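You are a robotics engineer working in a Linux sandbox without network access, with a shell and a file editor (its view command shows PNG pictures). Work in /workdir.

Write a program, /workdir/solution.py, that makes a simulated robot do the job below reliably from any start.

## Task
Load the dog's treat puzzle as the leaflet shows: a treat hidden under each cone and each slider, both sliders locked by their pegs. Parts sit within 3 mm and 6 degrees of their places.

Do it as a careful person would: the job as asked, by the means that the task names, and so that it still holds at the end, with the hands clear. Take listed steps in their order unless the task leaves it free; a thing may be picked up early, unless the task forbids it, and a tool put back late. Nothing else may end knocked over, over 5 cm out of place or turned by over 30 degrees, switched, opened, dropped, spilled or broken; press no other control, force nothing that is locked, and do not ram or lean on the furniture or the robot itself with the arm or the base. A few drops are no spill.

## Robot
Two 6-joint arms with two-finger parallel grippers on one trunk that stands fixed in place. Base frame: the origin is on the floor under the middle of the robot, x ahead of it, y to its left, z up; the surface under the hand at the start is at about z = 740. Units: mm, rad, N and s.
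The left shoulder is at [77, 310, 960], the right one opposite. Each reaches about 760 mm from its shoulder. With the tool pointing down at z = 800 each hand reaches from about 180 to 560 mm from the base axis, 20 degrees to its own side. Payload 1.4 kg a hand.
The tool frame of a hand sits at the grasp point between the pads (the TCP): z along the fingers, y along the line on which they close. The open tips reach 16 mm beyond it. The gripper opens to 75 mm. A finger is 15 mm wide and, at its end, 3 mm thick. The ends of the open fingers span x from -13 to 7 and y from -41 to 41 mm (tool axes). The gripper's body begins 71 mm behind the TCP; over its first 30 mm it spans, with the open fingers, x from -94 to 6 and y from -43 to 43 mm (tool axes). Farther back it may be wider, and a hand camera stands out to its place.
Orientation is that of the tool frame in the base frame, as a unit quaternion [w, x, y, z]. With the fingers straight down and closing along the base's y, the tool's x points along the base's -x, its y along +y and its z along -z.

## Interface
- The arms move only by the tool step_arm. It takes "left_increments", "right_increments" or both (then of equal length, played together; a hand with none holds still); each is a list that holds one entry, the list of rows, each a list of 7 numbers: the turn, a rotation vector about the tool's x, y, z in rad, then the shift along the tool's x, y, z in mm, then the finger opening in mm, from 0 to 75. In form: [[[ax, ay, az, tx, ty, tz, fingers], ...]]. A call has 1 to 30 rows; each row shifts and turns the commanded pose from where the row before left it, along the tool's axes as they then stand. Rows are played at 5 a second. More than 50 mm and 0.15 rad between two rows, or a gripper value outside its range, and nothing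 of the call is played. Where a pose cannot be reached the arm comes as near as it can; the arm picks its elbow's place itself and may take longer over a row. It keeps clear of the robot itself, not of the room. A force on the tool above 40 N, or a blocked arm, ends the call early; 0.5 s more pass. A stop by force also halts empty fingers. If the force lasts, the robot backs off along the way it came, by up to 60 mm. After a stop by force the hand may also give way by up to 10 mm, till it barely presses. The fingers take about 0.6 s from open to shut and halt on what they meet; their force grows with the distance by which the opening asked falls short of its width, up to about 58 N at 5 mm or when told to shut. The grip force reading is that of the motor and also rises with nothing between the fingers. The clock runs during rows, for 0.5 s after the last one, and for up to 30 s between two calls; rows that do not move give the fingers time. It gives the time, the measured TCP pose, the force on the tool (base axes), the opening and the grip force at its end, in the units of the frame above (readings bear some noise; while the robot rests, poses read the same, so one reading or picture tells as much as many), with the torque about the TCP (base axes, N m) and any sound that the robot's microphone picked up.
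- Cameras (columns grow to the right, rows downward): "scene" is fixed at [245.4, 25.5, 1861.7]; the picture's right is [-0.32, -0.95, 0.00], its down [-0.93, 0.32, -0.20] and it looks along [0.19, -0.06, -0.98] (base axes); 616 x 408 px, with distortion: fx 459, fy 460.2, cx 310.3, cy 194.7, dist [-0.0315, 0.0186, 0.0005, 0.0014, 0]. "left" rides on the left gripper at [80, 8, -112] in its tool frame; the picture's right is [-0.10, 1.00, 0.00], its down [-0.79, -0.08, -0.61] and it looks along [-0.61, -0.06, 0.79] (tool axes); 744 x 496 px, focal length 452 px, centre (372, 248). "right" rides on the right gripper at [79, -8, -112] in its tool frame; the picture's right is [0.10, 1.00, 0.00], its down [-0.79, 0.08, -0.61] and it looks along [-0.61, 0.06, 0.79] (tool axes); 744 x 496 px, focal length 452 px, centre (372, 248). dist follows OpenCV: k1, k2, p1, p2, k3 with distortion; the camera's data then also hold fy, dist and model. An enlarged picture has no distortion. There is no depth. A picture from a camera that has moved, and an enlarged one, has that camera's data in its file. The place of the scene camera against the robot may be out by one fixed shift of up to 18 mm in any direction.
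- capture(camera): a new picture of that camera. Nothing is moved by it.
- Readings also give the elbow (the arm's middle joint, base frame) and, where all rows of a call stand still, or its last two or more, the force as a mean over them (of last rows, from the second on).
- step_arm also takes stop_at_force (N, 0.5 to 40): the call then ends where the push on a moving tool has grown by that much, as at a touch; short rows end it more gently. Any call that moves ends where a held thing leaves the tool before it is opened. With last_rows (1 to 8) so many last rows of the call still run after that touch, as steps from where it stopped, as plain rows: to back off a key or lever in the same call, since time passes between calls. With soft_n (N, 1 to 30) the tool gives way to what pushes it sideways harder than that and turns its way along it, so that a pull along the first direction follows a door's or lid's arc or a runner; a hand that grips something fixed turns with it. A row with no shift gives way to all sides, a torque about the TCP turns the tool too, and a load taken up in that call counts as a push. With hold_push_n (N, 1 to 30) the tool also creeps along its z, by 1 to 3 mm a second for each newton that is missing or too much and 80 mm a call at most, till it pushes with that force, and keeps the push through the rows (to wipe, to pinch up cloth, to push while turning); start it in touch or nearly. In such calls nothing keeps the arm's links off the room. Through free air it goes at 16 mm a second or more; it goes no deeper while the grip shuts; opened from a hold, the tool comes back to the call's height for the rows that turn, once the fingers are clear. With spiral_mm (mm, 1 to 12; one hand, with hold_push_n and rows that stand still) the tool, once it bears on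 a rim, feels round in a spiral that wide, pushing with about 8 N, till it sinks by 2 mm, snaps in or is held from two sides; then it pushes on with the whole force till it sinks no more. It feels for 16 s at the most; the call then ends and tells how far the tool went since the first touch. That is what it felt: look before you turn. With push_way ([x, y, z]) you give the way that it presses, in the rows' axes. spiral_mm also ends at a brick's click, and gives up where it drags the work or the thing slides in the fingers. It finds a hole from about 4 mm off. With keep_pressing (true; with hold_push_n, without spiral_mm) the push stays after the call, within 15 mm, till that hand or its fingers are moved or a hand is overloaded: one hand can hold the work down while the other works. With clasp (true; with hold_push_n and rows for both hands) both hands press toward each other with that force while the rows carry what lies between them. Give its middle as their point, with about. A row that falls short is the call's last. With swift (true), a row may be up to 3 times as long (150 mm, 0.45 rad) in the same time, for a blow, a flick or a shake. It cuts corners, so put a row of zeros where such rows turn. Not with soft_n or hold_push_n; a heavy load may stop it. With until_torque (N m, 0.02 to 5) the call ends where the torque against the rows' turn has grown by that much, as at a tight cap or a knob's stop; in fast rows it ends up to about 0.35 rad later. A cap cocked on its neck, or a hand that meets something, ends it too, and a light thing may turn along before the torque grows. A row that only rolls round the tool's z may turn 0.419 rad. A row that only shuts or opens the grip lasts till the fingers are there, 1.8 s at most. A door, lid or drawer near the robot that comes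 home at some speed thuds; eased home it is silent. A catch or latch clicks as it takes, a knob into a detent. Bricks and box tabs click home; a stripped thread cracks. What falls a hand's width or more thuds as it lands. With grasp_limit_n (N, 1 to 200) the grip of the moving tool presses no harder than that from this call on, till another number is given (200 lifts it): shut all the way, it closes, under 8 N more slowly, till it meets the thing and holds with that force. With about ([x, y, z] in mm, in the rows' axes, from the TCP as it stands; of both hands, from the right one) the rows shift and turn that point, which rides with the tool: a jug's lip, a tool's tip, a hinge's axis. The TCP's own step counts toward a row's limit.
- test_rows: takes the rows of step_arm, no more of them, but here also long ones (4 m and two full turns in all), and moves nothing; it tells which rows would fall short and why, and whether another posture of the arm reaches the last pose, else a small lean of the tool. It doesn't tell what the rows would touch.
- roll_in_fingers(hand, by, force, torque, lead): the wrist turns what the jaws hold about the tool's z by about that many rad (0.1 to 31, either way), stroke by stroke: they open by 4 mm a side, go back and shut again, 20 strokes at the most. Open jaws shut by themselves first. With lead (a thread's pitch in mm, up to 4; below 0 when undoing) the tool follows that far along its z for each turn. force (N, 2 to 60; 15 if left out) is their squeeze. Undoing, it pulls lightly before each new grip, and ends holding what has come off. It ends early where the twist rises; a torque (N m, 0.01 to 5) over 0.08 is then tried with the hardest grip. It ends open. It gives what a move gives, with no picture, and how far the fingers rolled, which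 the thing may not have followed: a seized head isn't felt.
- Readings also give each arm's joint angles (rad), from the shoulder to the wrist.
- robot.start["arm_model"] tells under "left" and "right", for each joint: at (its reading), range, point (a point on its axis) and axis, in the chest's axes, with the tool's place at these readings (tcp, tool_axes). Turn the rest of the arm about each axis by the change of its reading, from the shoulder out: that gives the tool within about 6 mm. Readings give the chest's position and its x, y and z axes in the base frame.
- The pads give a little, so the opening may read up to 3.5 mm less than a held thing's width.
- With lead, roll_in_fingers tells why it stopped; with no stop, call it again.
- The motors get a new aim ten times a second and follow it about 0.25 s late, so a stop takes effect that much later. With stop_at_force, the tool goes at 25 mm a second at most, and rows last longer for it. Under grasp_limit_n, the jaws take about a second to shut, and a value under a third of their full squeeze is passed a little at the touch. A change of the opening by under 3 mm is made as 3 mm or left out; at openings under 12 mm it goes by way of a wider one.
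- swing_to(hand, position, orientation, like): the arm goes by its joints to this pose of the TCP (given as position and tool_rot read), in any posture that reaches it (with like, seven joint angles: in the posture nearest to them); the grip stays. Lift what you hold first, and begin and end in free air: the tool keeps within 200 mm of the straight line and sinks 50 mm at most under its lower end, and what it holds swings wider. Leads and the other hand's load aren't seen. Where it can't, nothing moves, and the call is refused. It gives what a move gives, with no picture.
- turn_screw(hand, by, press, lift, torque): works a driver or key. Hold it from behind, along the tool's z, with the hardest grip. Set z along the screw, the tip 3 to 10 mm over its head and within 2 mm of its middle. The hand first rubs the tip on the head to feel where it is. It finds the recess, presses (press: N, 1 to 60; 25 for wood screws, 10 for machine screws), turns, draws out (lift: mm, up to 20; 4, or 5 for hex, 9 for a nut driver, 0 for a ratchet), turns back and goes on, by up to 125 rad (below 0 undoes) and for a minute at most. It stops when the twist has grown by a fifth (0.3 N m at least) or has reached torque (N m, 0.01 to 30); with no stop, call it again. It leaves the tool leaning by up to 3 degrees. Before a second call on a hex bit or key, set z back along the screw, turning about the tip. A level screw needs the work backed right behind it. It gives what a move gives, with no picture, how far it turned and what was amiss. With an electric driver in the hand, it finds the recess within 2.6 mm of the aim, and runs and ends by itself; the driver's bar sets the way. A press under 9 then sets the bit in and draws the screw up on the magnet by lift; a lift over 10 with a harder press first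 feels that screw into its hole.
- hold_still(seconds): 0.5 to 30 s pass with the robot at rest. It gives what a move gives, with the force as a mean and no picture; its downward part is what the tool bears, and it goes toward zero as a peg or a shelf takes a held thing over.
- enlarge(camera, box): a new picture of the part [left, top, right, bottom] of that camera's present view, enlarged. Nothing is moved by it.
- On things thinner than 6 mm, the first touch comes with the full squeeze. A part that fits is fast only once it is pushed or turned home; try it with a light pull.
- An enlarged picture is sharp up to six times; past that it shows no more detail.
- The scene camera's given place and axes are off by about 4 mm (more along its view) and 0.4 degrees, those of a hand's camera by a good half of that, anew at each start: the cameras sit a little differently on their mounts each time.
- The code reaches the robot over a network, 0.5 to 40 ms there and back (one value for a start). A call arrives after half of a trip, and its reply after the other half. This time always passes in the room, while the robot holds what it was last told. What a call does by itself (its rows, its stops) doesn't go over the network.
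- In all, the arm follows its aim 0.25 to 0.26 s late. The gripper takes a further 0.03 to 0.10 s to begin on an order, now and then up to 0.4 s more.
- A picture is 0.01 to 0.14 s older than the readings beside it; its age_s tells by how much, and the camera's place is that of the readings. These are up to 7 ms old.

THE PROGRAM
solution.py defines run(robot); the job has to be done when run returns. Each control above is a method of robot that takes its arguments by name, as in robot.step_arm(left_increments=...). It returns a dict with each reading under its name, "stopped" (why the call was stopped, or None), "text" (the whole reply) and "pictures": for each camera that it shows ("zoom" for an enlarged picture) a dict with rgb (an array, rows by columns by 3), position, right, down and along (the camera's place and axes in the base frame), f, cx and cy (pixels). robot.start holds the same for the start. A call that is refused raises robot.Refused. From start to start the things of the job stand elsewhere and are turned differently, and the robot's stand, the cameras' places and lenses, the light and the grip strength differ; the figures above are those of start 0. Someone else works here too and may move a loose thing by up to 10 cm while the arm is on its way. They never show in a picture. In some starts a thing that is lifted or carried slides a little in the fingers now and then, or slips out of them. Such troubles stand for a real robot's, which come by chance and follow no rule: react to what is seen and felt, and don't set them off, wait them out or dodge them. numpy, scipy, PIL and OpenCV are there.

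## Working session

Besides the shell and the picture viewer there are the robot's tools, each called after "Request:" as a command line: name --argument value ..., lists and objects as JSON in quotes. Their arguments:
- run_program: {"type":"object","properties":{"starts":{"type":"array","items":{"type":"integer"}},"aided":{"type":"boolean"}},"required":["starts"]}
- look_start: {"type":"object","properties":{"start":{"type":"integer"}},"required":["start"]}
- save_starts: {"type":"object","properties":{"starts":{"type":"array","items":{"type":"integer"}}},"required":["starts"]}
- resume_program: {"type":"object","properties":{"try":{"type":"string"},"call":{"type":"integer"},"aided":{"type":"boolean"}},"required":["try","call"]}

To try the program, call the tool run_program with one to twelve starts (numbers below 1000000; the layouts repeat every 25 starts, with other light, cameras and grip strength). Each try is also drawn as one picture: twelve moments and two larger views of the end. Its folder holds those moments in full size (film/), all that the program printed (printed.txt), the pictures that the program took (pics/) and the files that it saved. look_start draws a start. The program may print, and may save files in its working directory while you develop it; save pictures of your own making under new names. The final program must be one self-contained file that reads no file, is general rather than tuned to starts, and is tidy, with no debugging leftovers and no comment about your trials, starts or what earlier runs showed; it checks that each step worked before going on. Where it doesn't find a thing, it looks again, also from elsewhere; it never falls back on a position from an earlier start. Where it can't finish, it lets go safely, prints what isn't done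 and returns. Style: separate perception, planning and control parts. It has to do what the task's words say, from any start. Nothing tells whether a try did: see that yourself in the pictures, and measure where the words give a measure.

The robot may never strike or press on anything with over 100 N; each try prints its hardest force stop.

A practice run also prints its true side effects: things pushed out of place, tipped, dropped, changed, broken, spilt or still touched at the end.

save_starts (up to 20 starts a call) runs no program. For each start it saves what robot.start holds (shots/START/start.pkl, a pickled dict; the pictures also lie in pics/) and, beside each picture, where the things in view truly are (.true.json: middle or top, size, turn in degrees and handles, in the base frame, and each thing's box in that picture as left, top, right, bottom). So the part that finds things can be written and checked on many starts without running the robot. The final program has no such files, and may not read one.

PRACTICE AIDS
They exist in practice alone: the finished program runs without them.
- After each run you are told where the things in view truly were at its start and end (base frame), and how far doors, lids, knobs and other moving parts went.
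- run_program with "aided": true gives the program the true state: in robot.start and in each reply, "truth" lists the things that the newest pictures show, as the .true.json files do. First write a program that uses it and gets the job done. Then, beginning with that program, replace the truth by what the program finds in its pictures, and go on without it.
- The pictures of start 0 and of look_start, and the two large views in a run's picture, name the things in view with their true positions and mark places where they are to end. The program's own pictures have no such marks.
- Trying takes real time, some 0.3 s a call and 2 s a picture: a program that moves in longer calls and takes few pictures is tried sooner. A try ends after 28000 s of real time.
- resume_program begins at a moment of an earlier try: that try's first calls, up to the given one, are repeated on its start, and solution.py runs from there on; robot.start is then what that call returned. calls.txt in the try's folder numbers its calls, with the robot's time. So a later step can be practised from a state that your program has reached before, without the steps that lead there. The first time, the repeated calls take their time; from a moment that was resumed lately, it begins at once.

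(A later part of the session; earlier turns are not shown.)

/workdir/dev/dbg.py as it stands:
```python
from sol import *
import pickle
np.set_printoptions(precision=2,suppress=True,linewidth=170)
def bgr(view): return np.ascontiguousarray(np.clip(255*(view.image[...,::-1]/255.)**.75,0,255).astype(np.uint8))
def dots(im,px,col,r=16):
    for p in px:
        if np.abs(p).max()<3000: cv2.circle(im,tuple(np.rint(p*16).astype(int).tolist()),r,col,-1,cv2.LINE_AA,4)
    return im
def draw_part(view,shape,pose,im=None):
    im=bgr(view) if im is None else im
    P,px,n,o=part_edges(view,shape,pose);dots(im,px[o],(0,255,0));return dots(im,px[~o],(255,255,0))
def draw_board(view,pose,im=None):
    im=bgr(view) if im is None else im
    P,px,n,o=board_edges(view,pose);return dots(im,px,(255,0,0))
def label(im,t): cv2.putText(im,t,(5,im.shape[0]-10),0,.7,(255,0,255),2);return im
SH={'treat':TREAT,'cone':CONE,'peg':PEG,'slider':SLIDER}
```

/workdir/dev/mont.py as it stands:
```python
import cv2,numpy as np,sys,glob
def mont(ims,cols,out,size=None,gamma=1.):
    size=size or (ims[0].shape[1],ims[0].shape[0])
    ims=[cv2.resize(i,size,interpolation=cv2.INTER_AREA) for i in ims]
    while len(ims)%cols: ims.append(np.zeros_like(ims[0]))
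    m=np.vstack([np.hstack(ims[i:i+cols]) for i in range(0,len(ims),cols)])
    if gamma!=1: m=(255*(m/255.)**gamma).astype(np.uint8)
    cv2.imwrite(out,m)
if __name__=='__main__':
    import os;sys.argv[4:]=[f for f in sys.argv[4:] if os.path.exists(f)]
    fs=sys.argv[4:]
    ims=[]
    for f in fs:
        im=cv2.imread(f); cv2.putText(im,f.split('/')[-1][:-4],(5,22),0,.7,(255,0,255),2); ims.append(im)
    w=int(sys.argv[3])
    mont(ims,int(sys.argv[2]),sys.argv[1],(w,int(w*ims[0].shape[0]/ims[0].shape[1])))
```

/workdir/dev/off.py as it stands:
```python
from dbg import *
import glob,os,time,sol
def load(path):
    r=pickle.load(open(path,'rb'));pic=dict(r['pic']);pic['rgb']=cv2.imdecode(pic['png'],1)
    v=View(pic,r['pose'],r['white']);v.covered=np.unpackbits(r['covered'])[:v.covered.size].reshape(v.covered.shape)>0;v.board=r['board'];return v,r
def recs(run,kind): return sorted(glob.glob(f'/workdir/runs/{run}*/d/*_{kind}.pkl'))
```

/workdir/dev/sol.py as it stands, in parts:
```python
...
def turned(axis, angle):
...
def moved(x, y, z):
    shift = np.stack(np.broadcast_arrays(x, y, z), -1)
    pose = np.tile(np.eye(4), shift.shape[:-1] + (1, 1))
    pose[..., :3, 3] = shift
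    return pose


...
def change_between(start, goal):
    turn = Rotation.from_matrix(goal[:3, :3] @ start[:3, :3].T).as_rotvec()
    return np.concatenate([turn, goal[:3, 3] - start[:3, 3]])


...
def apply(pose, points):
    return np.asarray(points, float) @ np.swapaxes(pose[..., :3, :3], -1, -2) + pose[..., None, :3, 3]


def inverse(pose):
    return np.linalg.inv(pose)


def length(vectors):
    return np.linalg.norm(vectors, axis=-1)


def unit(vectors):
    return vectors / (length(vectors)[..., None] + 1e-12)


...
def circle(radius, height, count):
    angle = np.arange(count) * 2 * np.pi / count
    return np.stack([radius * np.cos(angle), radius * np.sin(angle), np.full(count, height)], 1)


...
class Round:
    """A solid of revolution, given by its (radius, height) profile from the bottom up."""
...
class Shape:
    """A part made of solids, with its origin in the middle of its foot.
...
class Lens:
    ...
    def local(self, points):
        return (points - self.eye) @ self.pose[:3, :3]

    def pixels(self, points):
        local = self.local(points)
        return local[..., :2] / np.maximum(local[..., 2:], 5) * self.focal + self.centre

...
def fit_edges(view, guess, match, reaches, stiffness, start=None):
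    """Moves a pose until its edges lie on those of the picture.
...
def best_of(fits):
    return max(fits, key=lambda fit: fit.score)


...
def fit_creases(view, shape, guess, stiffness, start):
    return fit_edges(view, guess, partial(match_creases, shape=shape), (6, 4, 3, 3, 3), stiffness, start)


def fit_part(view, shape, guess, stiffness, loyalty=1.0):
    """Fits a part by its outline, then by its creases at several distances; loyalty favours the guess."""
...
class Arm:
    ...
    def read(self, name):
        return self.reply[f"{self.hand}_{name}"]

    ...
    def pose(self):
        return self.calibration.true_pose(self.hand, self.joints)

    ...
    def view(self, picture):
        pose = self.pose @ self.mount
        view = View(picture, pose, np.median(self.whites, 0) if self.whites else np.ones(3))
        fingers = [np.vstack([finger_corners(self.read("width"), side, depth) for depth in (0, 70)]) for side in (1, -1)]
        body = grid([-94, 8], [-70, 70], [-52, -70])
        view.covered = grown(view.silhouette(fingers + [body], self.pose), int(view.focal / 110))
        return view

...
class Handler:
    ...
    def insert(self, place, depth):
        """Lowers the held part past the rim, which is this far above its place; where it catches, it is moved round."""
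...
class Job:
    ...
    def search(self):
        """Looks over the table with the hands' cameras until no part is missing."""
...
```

View /tmp/m.png

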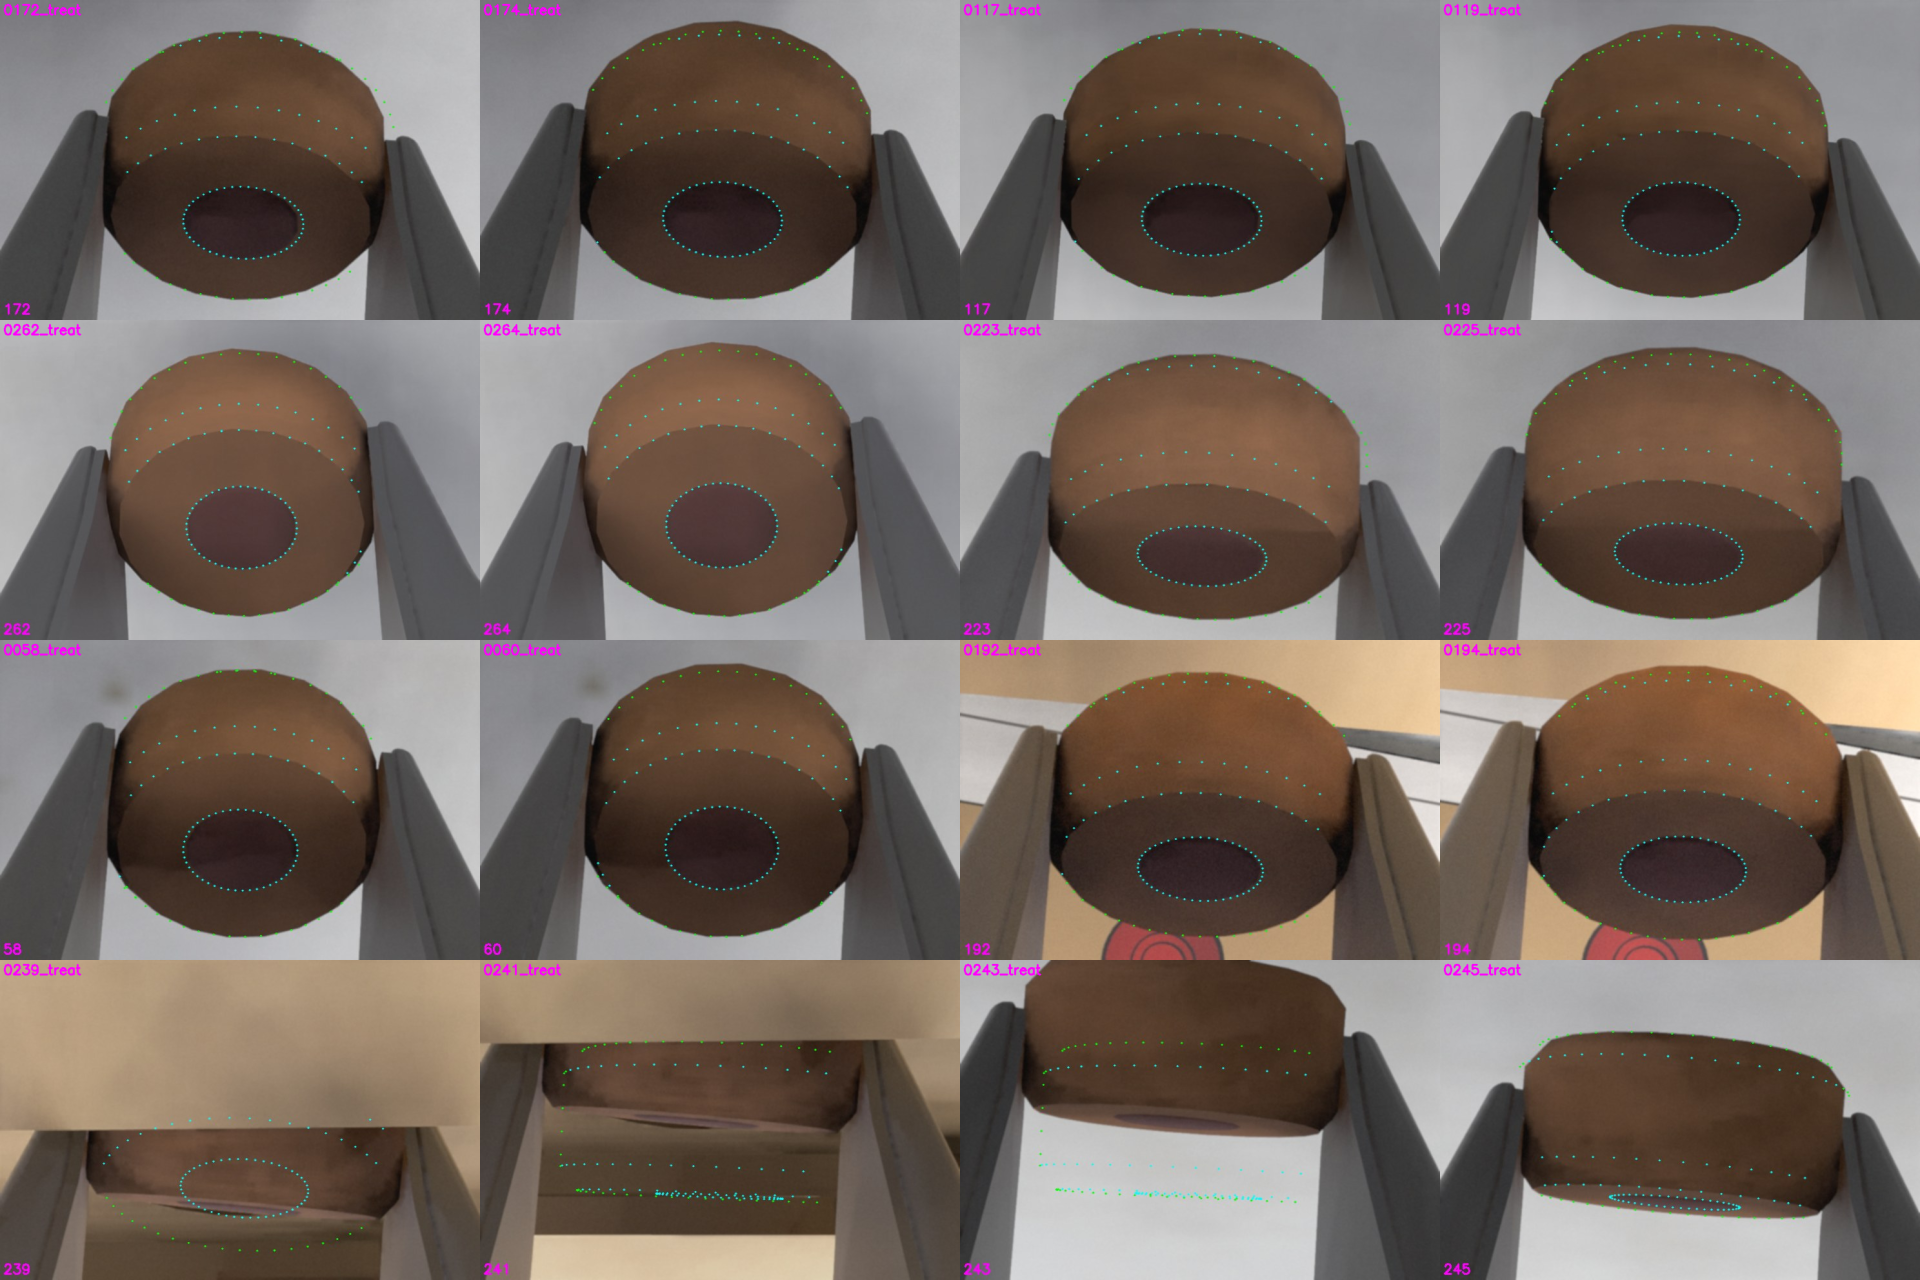

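```bash
cat > /tmp/t1.py <<'E'
import sys,os; sys.path.insert(0,'/workdir/dev');os.chdir('/tmp')
from off import *
rng=np.random.default_rng(0)
fs=recs('031','part');rng.shuffle(fs)
NOSPOT=Shape("treat", [Round((12.4, 0), (13.9, 2), (13.9, 10), (12.4, 12))],width=28, tip_height=4.0, safe_lean=0.8, fallen=[turned(Y, np.pi / 2)])
out=[]
for f in fs:
    r=pickle.load(open(f,'rb'))
    if r['shape']!='treat': continue
    v,r=load(f)
    fit=fit_creases(v,NOSPOT,r['guess'],r['doubt'],r['fit'])
    fit=fit_creases(v,NOSPOT,r['guess'],r['doubt'],fit.pose)
    if fit.share<0.55: continue
    P=fit.pose;dist=v.local(P[:3,3])[2]
    # find spot boundary on the plane z=12
    ang=np.arange(48)*2*np.pi/48;rad=np.arange(3,8,0.05)
    pts=np.stack([np.outer(np.cos(ang),rad),np.outer(np.sin(ang),rad),np.full((48,len(rad)),12.)],-1)
    px=v.pixels(apply(P,pts.reshape(-1,3))).reshape(48,-1,2).astype(np.float32)
    c=cv2.remap(v.image,px[...,0],px[...,1],cv2.INTER_LINEAR)
    g=length(c[:,4:]-c[:,:-4]);rr=rad[2:-2][g.argmax(1)]
    A=np.column_stack([np.ones(48),np.cos(ang),np.sin(ang)]);x=np.linalg.lstsq(A,rr,rcond=None)[0]
    for _ in range(5):
        w=1/(1+((rr-A@x)/0.15)**2);x=np.linalg.lstsq(A*w[:,None],rr*w,rcond=None)[0]
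    eye=apply(inverse(P),[v.eye])[0]-(0,0,12);e=unit(eye[:2]);toward=x[1:]@e
    out.append((dist,x[0],toward,toward*eye[2]/length(eye[:2]),fit.share,np.degrees(np.arctan2(eye[2],length(eye[:2])))))
    if len(out)>=120: break
o=np.array(out)
for lo,hi in ((100,150),(150,175),(175,260)):
    m=(o[:,0]>lo)&(o[:,0]<=hi);print(lo,hi,m.sum(),np.median(o[m],0),o[m].std(0))
E
python3 /tmp/t1.py
```

```text
100 150 38 [147.68   5.49  -0.02  -0.02   0.64  40.97] [1.66 0.08 0.14 0.02 0.09 9.64]
150 175 61 [153.81   5.49  -0.01  -0.01   0.69  45.41] [ 5.26  0.02  0.03  0.07  0.06 11.53]
175 260 20 [191.49   5.49  -0.    -0.01   0.78  57.07] [26.78  0.02  0.05  0.14  0.08 12.43]
```

```bash
cd /workdir/dev; rm -f /tmp/m.png; r=../runs; python3 mont.py /tmp/m.png 2 900 $r/031_start28/d/0114_treat.jpg $r/031_start28/d/0117_treat.jpg $r/031_start7/d/0055_treat.jpg $r/031_start7/d/0058_treat.jpg; sed -n '/^\[11[0-9]\]/p;/^\[12[0-9]\]/p' $r/031_start28/log.txt | grep -E "fit treat|held|SEARCH|step" | cut -c1-200
```

```text
[110]  fit treat 138/170 [ 0.28  0.21 -0.   -1.28 -0.3   1.56] at [363.96  73.68 742.91]
[111]   step r n=8 t=162  F=[-0.4 -0.7 -0.3] w=46.8 g=0.0 lag [0.05 0.56 0.13] q [54. 47. 84. 33. 17. 52.]
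[112]  fit treat 140/171 [ 0.13 -0.05 -0.01  0.04 -0.25 -0.18] at [364.01  73.43 742.73]
[113]   step r n=8 t=164  F=[-0.8 -1.9 -0.2] w=46.8 g=0.0 lag [ 0.23 -0.27  0.49] q [53. 49. 84. 30. 16. 51.]
[114]  fit treat 142/171 [-0.04 -0.09 -0.01  0.35 -0.11  0.02] at [364.36  73.31 742.75]
[115]   step r n=3 t=167 {'grasp_limit_n': 3} F=[0.7 2.2 0.7] w=25.9 g=7.0 lag [ 1.03  0.43 -0.11] q [53. 49. 84. 30. 16. 51.]
[116]   step r n=7 t=169  F=[-0.8  0.3 -0.2] w=25.9 g=6.7 lag [ 1.55 -0.33 -1.94] q [53. 47. 82. 34. 16. 51.]
[117]  fit treat 69/130 [-0.29 -0.23 -0.    0.6   0.12 -0.66] at [366.41  73.71 765.17]
[118]  SEARCH treat 93/129 [-0.39 -1.57 -0.09  4.15  0.33 -3.11]
[119]  fit treat 89/134 [-0.32 -0.41 -0.11  0.86  0.01 -0.59] at [370.82  73.93 762.13]
[120]   step r n=27 t=177  F=[-1.4 -0.5  0. ] w=25.9 g=6.9 lag [ 1.98  0.06 -1.07] q [ 31.  36.  86.  47. -16. -66.]
[122]  fit treat 85/134 [ 0.17 -0.08 -0.   -0.03  0.35 -0.27] at [433.44 -62.65 823.65]
[123]  SEARCH treat 92/134 [-0.07 -0.08  0.    0.05 -0.05  0.01]
[124]  fit treat 89/134 [ 0.11 -0.03  0.   -0.03  0.14 -0.09] at [433.49 -62.9  823.84]
[124]   held [ 0.48  0.3  26.09] ax [-0.31  0.01 -0.95] on board [-47.59  51.39  83.41] axis [-0.24 -0.04] yaw 100.1
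[125]   step r n=12 t=182  F=[-0.2 -0.3  0.8] w=25.9 g=7.0 lag [-0.31  0.36  0.38] q [ 31.  40.  90.  39. -16. -66.]
[127]  fit treat 88/134 [ 0.12  0.08  0.   -0.07  0.3  -0.22] at [432.56 -63.27 780.34]
[128]  SEARCH treat 104/134 [-0.29 -0.02 -0.    0.11 -0.57  0.43]
[129]  fit treat 90/134 [ 0.22  0.    0.   -0.08  0.41 -0.29] at [432.67 -63.73 780.69]
[129]   held [ 0.26  0.33 26.39] ax [-0.3   0.01 -0.95] on board [-47.64  50.47  40.06] axis [-0.1  -0.04] yaw 100.1
```

View /tmp/m.png

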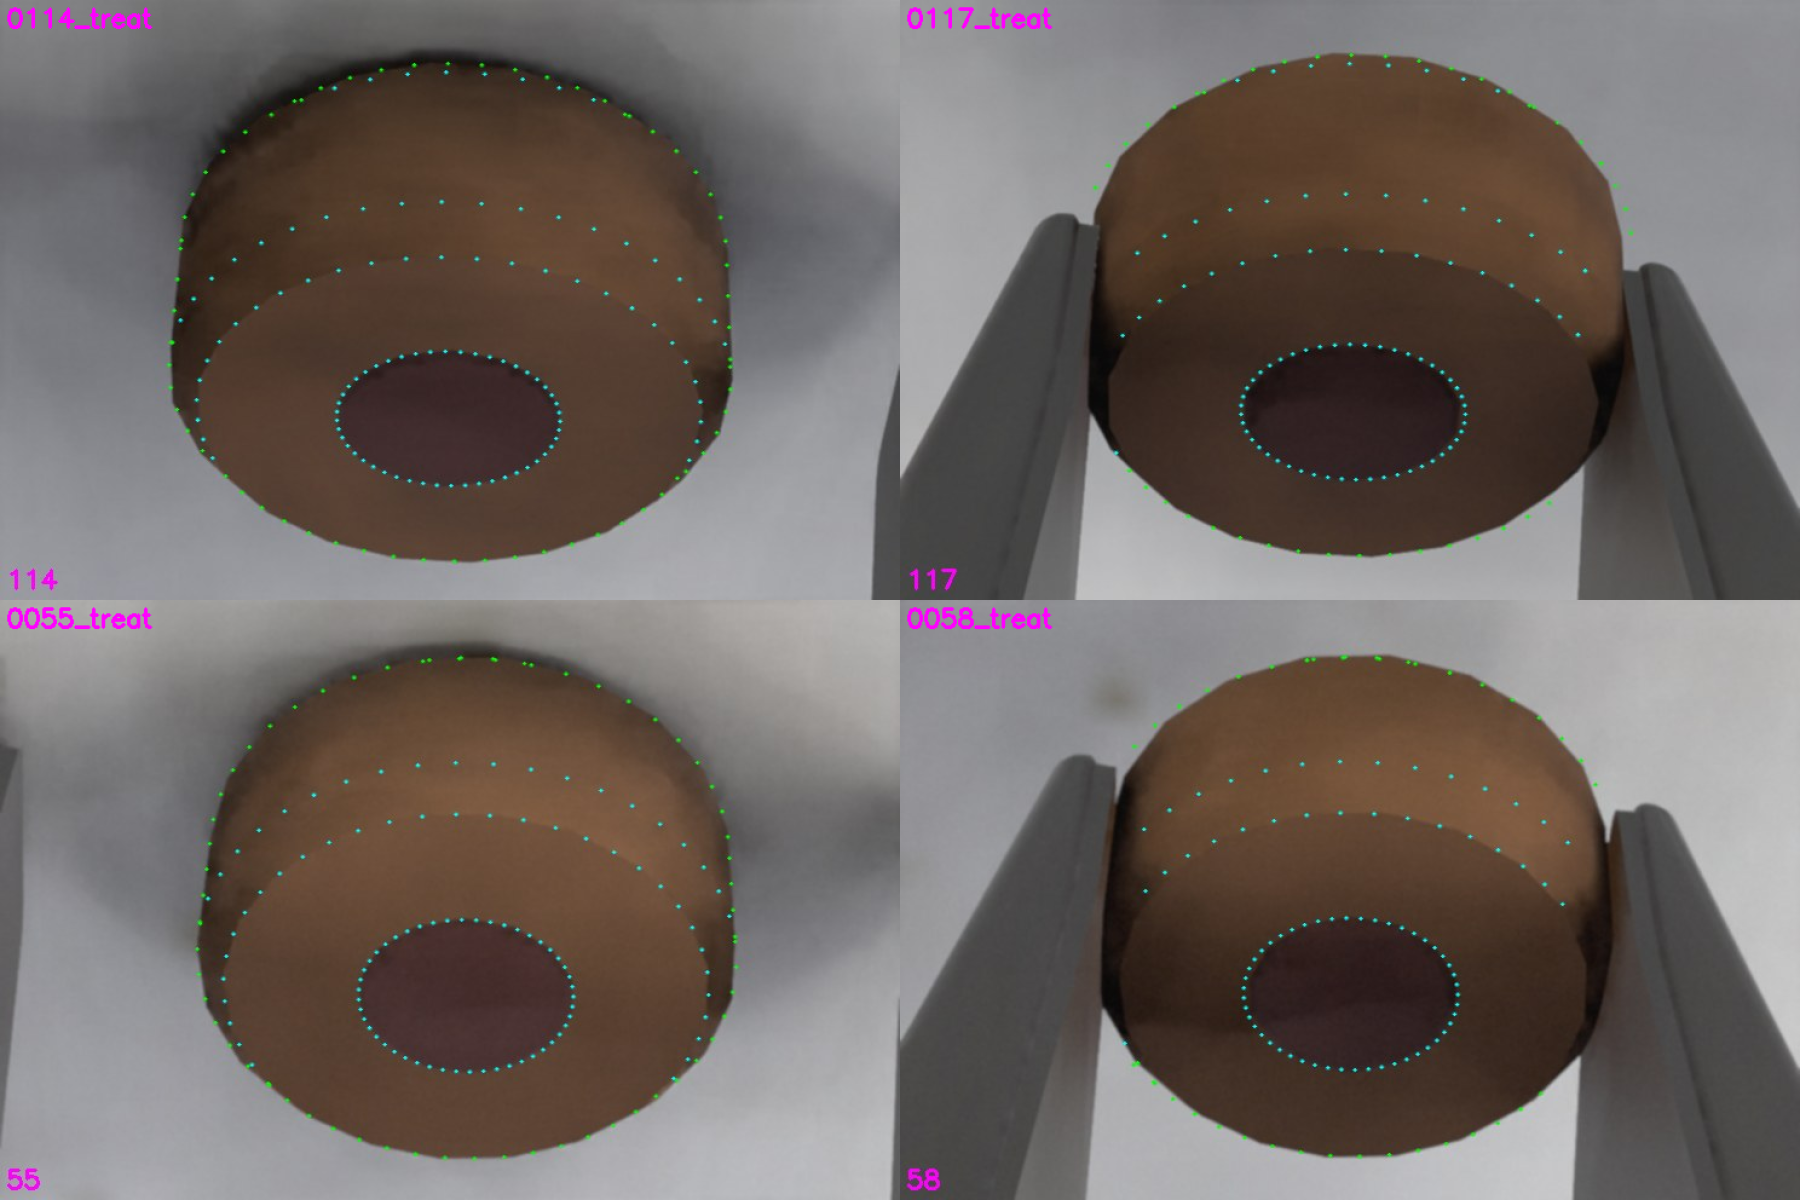

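```bash
cat > /tmp/t2.py <<'E'
import sys,os,re; sys.path.insert(0,'/workdir/dev');os.chdir('/tmp')
from off import *
for run in (28,7,25,30,4,9,26,31,27):
    L=open(f'/workdir/runs/031_start{run}/log.txt').read().split('\n');k=0
    for i,l in enumerate(L):
        if "'grasp_limit_n': 3" in l and ' fit treat' in L[i+2] and k<3:
            k+=1;n=int(L[i+2][1:L[i+2].index(']')]);v,r=load(f'/workdir/runs/031_start{run}/d/{n:04d}_part.pkl')
            g=r['guess'];side=v.pose[:3,0];side=unit(side-g[:3,2]*(side@g[:3,2]));y=g[:3,:3].T@side
            o=[]
            for s in (1,.99,.98,.97,.96,.95,.94,.93):
                S=np.eye(4);S[:3,:3]-=(1-s)*np.outer(y,y)
                f=fit_part(v,TREAT,g@S,r['doubt']/9);d=(f.pose-g)[:3,3]@unit(g[:3,3]-v.eye);o.append(f'{f.score:.0f}/{d:+.1f}')
            print(run,n,re.search(r'w=\S+ g=\S+',L[i+1]).group(0),' '.join(o))
E
python3 /tmp/t2.py
```

```text
28 61 w=25.2 g=6.4 46/-0.0 37/+3.6 40/+3.4 57/-0.2 70/+2.5 80/+3.5 84/+0.8 92/-0.1
28 117 w=25.9 g=6.7 76/+4.8 78/+3.8 80/+1.3 93/+0.4 98/+0.5 98/-0.5 93/-1.9 90/-3.0
28 210 w=26.4 g=3.9 79/+3.3 84/+0.2 95/+0.1 100/-0.3 99/-0.9 95/-2.0 88/-2.7 79/-4.9
7 58 w=26.2 g=6.8 71/+3.5 77/+3.2 81/+0.9 91/+0.0 96/-0.1 95/-0.5 88/-1.1 79/-4.1
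7 129 w=26.9 g=3.2 83/+2.7 89/+0.7 97/-0.1 100/-0.5 94/-1.2 81/-1.0 77/-4.3 60/-4.7
7 173 w=26.5 g=3.9 82/+4.1 88/+0.8 94/+0.5 98/-0.1 94/-0.4 87/-0.9 77/-3.8 54/-3.1
25 54 w=26.6 g=3.3 81/+3.7 89/+1.6 97/+0.7 99/+0.1 94/-0.6 88/-0.6 79/-4.1 78/-0.4
25 132 w=26.6 g=4.4 83/+3.2 89/+0.9 98/+0.4 102/-0.3 102/-0.9 95/-1.9 86/-2.6 79/-5.1
25 172 w=25.4 g=7.1 62/+2.1 76/+4.0 81/+3.0 86/+0.6 95/+0.4 98/-0.3 96/-0.8 94/-2.3
30 54 w=26.4 g=3.0 81/+2.5 88/+0.5 94/+0.3 95/-0.3 89/-0.6 81/-1.2 75/-4.2 67/-0.9
30 153 w=26.4 g=3.0 80/+0.2 91/+0.1 99/-0.3 99/-0.9 95/-1.8 87/-2.8 81/-4.9 77/-6.5
30 211 w=26.8 g=2.9 80/+0.8 92/+0.9 96/+0.4 92/-0.5 88/-1.9 88/-2.7 59/-2.5 55/-3.1
4 61 w=26.6 g=3.9 75/+2.0 86/-0.1 88/+0.0 95/-0.5 90/-1.2 81/-1.9 76/-5.1 65/-1.3
4 104 w=26.8 g=4.2 84/+2.4 90/+0.9 95/+0.1 95/-0.4 91/-1.0 81/-1.8 80/-5.3 67/-2.4
4 166 w=26.6 g=3.4 87/+1.4 94/+0.0 99/-0.4 97/-0.9 93/-1.9 91/-3.7 88/-4.9 74/-3.6
9 53 w=26.8 g=4.1 76/+0.4 84/+1.8 96/+0.9 102/+0.1 101/-0.3 93/-0.8 87/-0.4 89/+0.3
9 127 w=26.5 g=3.1 87/+1.5 94/+1.5 102/+1.4 102/+1.0 98/-0.3 84/-0.5 81/-2.8 80/-2.3
9 187 w=26.5 g=4.5 72/+0.5 77/+1.6 85/+1.1 91/+0.9 91/+0.2 73/-1.6 72/-2.0 72/-3.0
26 52 w=26.6 g=2.6 76/+1.6 84/+0.8 93/-0.1 95/-0.4 94/-1.1 85/-1.8 69/-2.1 65/-4.2
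26 87 w=26.4 g=4.6 82/+5.5 81/+3.3 84/+1.1 93/+0.1 96/-0.3 92/-1.2 86/-2.1 80/-4.6
26 124 w=26.8 g=2.3 91/+0.9 99/+0.7 102/+0.0 103/-0.5 99/-1.4 89/-1.2 86/-1.6 83/-0.9
31 53 w=26.5 g=4.1 77/+2.7 82/+1.3 87/+0.5 95/+0.0 93/-0.7 85/-1.5 78/-4.0 73/-5.0
31 139 w=26.5 g=4.0 82/+3.2 86/+1.6 93/+0.7 97/+0.1 96/-0.5 90/-1.4 80/-3.7 65/-3.3
31 175 w=26.5 g=3.2 83/+0.0 92/-0.0 99/-0.3 100/-0.9 96/-1.8 89/-2.5 81/-4.7 73/-4.7
27 57 w=26.8 g=3.6 82/+2.5 89/+0.0 99/-0.7 102/-1.1 99/-1.6 90/-1.8 83/-5.0 70/-5.0
27 133 w=26.8 g=2.0 86/+1.5 93/-0.2 97/-0.4 95/-1.1 87/-1.4 77/-4.2 75/-1.2 65/-4.6
27 166 w=26.0 g=5.2 85/+4.5 85/+2.7 93/+0.4 101/+0.1 103/-0.2 101/-1.1 96/-1.7 85/-2.0
```

```bash
cd /workdir/runs; ls 031_start28; tail -25 031_start28/printed.txt | cut -c1-400; grep -l -i -E "\bdent|spoil|crush|squash" */printed.txt | head; grep -h -i -E "\bdent|spoil|crush|squash" */printed.txt | cut -c1-300 | sort | uniq -c | head -20
```

```text
calls.txt
d
film
film.png
log.txt
pics
printed.txt
solution.py
state
Looking again: the treat is not where it should be.
Looking again: the right arm's move ended early (stopped in row 4 (right hand): the held thing left the tool; the commanded pose is now the measured one).
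Looking again: the treat has shifted in the fingers.
Looking again: the treat is not where it should be.
Looking again: the peg has shifted in the fingers.
Looking again: the peg has shifted in the fingers.
The puzzle is loaded.
```

```bash
cat > /tmp/t3.py <<'E'
import sys,os,re; sys.path.insert(0,'/workdir/dev');os.chdir('/tmp')
from off import *
D=np.array([57.3,57.3,57.3,1,1,1])
def fit2(view, shape, guess, stiffness):
    scale = view.focal / view.local(guess[:3, 3])[2]
    reaches = [round(max(scale * mm, 3)) for mm in (2.5, 2, 1.3, 0.8, 0.4, 0, 0)]
    aside = np.vstack([circle(0, 0, 1), circle(2.5, 0, 6), circle(5,0,10)]) @ view.pose[:3, :3].T
    fits=[fit_edges(view, guess, partial(match_creases, shape=shape), reaches, stiffness, moved(*shift) @ guess) for shift in aside]
    return best_of(fits),[int(f.score) for f in fits]
ims=[]
for run,ns in ((30,(540,558,576,612,780)),(26,(938,590,665)),(28,(1044,1046,1049)),(31,(389,)),(9,(480,)),(4,(239,241))):
    for n in ns:
        v,r=load(f'/workdir/runs/031_start{run}/d/{n:04d}_part.pkl');sh=SH[r['shape']]
        t0=time.time();f=fit_part(v,sh,r['guess'],r['doubt']);t1=time.time();g,sc=fit2(v,sh,r['guess'],r['doubt'])
        print(run,n,sh.name,f'{f.matched}/{f.expected} {f.score:.0f}',f'-> {g.matched}/{g.expected} {g.score:.0f}',change_between(r['guess'],g.pose)*D,sc,round(t1-t0,2),round(time.time()-t1,2))
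        cv2.imwrite(f'/tmp/f_{run}_{n}.jpg',draw_part(v,sh,best_of([f,g]).pose));ims.append(f'/tmp/f_{run}_{n}.jpg')
os.system('rm -f /tmp/m.png; cd /workdir/dev; python3 mont.py /tmp/m.png 4 470 '+' '.join(ims))
E
python3 /tmp/t3.py
```

```text
30 540 peg 35/161 30 -> 143/152 133 [-0.01 -0.    0.17 -2.44  1.55  0.07] [132, 132, 132, 15, 18, 21, 25, 22, 16, 13, 15, 11, 11, 9, 18, 23, 24] 0.16 0.41
30 558 peg 36/161 29 -> 146/154 132 [ 0.06  0.02  0.29 -2.4   1.41 -0.12] [132, 131, 131, 13, 20, 18, 23, 19, 16, 17, 14, 13, 12, 12, 19, 21, 23] 0.15 0.42
30 576 peg 38/160 29 -> 147/159 132 [-0.05 -0.02  0.39 -2.51  1.65 -0.03] [131, 131, 131, 14, 15, 19, 22, 21, 17, 14, 16, 13, 10, 15, 17, 20, 23] 0.16 0.44
30 612 peg 31/161 28 -> 146/157 132 [ 0.03  0.01  0.29 -2.24  1.79  0.39] [132, 19, 132, 132, 16, 20, 24, 14, 16, 17, 17, 13, 10, 10, 13, 21, 23] 0.16 0.43
30 780 cone 36/156 26 -> 157/166 144 [ 0.16 -0.86  0.03  0.22 -0.02 -5.35] [31, 27, 25, 27, 30, 143, 143, 29, 20, 26, 27, 29, 27, 143, 143, 143, 143] 0.16 0.41
26 938 cone 53/218 41 -> 49/217 39 [-0.2   0.02 -0.01  0.31  3.03 -0.78] [37, 33, 36, 25, 29, 31, 38, 17, 24, 22, 19, 14, 23, 17, 32, 24, 26] 0.17 0.46
26 590 slider 103/201 76 -> 90/200 76 [ 0.03  0.08  1.38 -0.94  1.88 -1.48] [60, 60, 60, 44, 58, 73, 71, 69, 37, 36, 37, 43, 61, 75, 56, 55, 58] 0.18 0.45
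26 665 slider 100/165 82 -> 99/165 81 [-0.01  0.    0.02 -0.21 -0.69  0.23] [81, 41, 30, 29, 81, 16, 15, 40, 35, 35, 36, 34, 81, 15, 15, 36, 16] 0.16 0.41
28 1044 peg 44/157 39 -> 136/165 134 [-0.16  0.02 -0.01  1.41  0.18  4.17] [32, 32, 39, 42, 38, 38, 24, 26, 49, 134, 134, 134, 29, 16, 24, 20, 19] 0.15 0.4
28 1046 peg 80/156 74 -> 100/165 88 [-1.12  5.32 -0.06 -2.53 -0.62  3.31] [72, 72, 66, 66, 74, 71, 71, 31, 28, 75, 87, 35, 32, 29, 37, 37, 21] 0.16 0.37
28 1049 peg 81/155 74 -> 80/155 74 [ 0.18 -0.94 -0.03 -0.68 -0.43  0.83] [73, 74, 60, 59, 73, 38, 40, 73, 59, 65, 64, 68, 73, 35, 34, 35, 40] 0.13 0.33
31 389 slider 93/180 72 -> 107/199 81 [-1.91  0.46 -1.88 -0.25 -1.01  1.37] [60, 58, 80, 70, 72, 64, 54, 60, 70, 36, 35, 39, 80, 59, 60, 57, 58] 0.12 0.36
9 480 peg 95/183 69 -> 174/185 169 [-0.01  0.06  0.01 -0.02 -1.75  0.06] [167, 39, 42, 168, 167, 84, 38, 30, 31, 32, 59, 45, 53, 49, 66, 37, 26] 0.13 0.34
4 239 treat 41/88 22 -> 40/82 24 [-0.47  0.1   0.    0.11  0.11 -0.96] [22, 24, 23, 19, 21, 20, 20, 20, 17, 17, 16, 20, 22, 17, 14, 19, 17] 0.31 0.29
4 241 treat 77/139 50 -> 104/138 91 [-0.58 -0.9   4.97  0.12  0.37  3.39] [65, 64, 89, 90, 64, 30, 30, 65, 90, 14, 14, 90, 67, 36, 33, 34, 37] 0.33 0.33
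```

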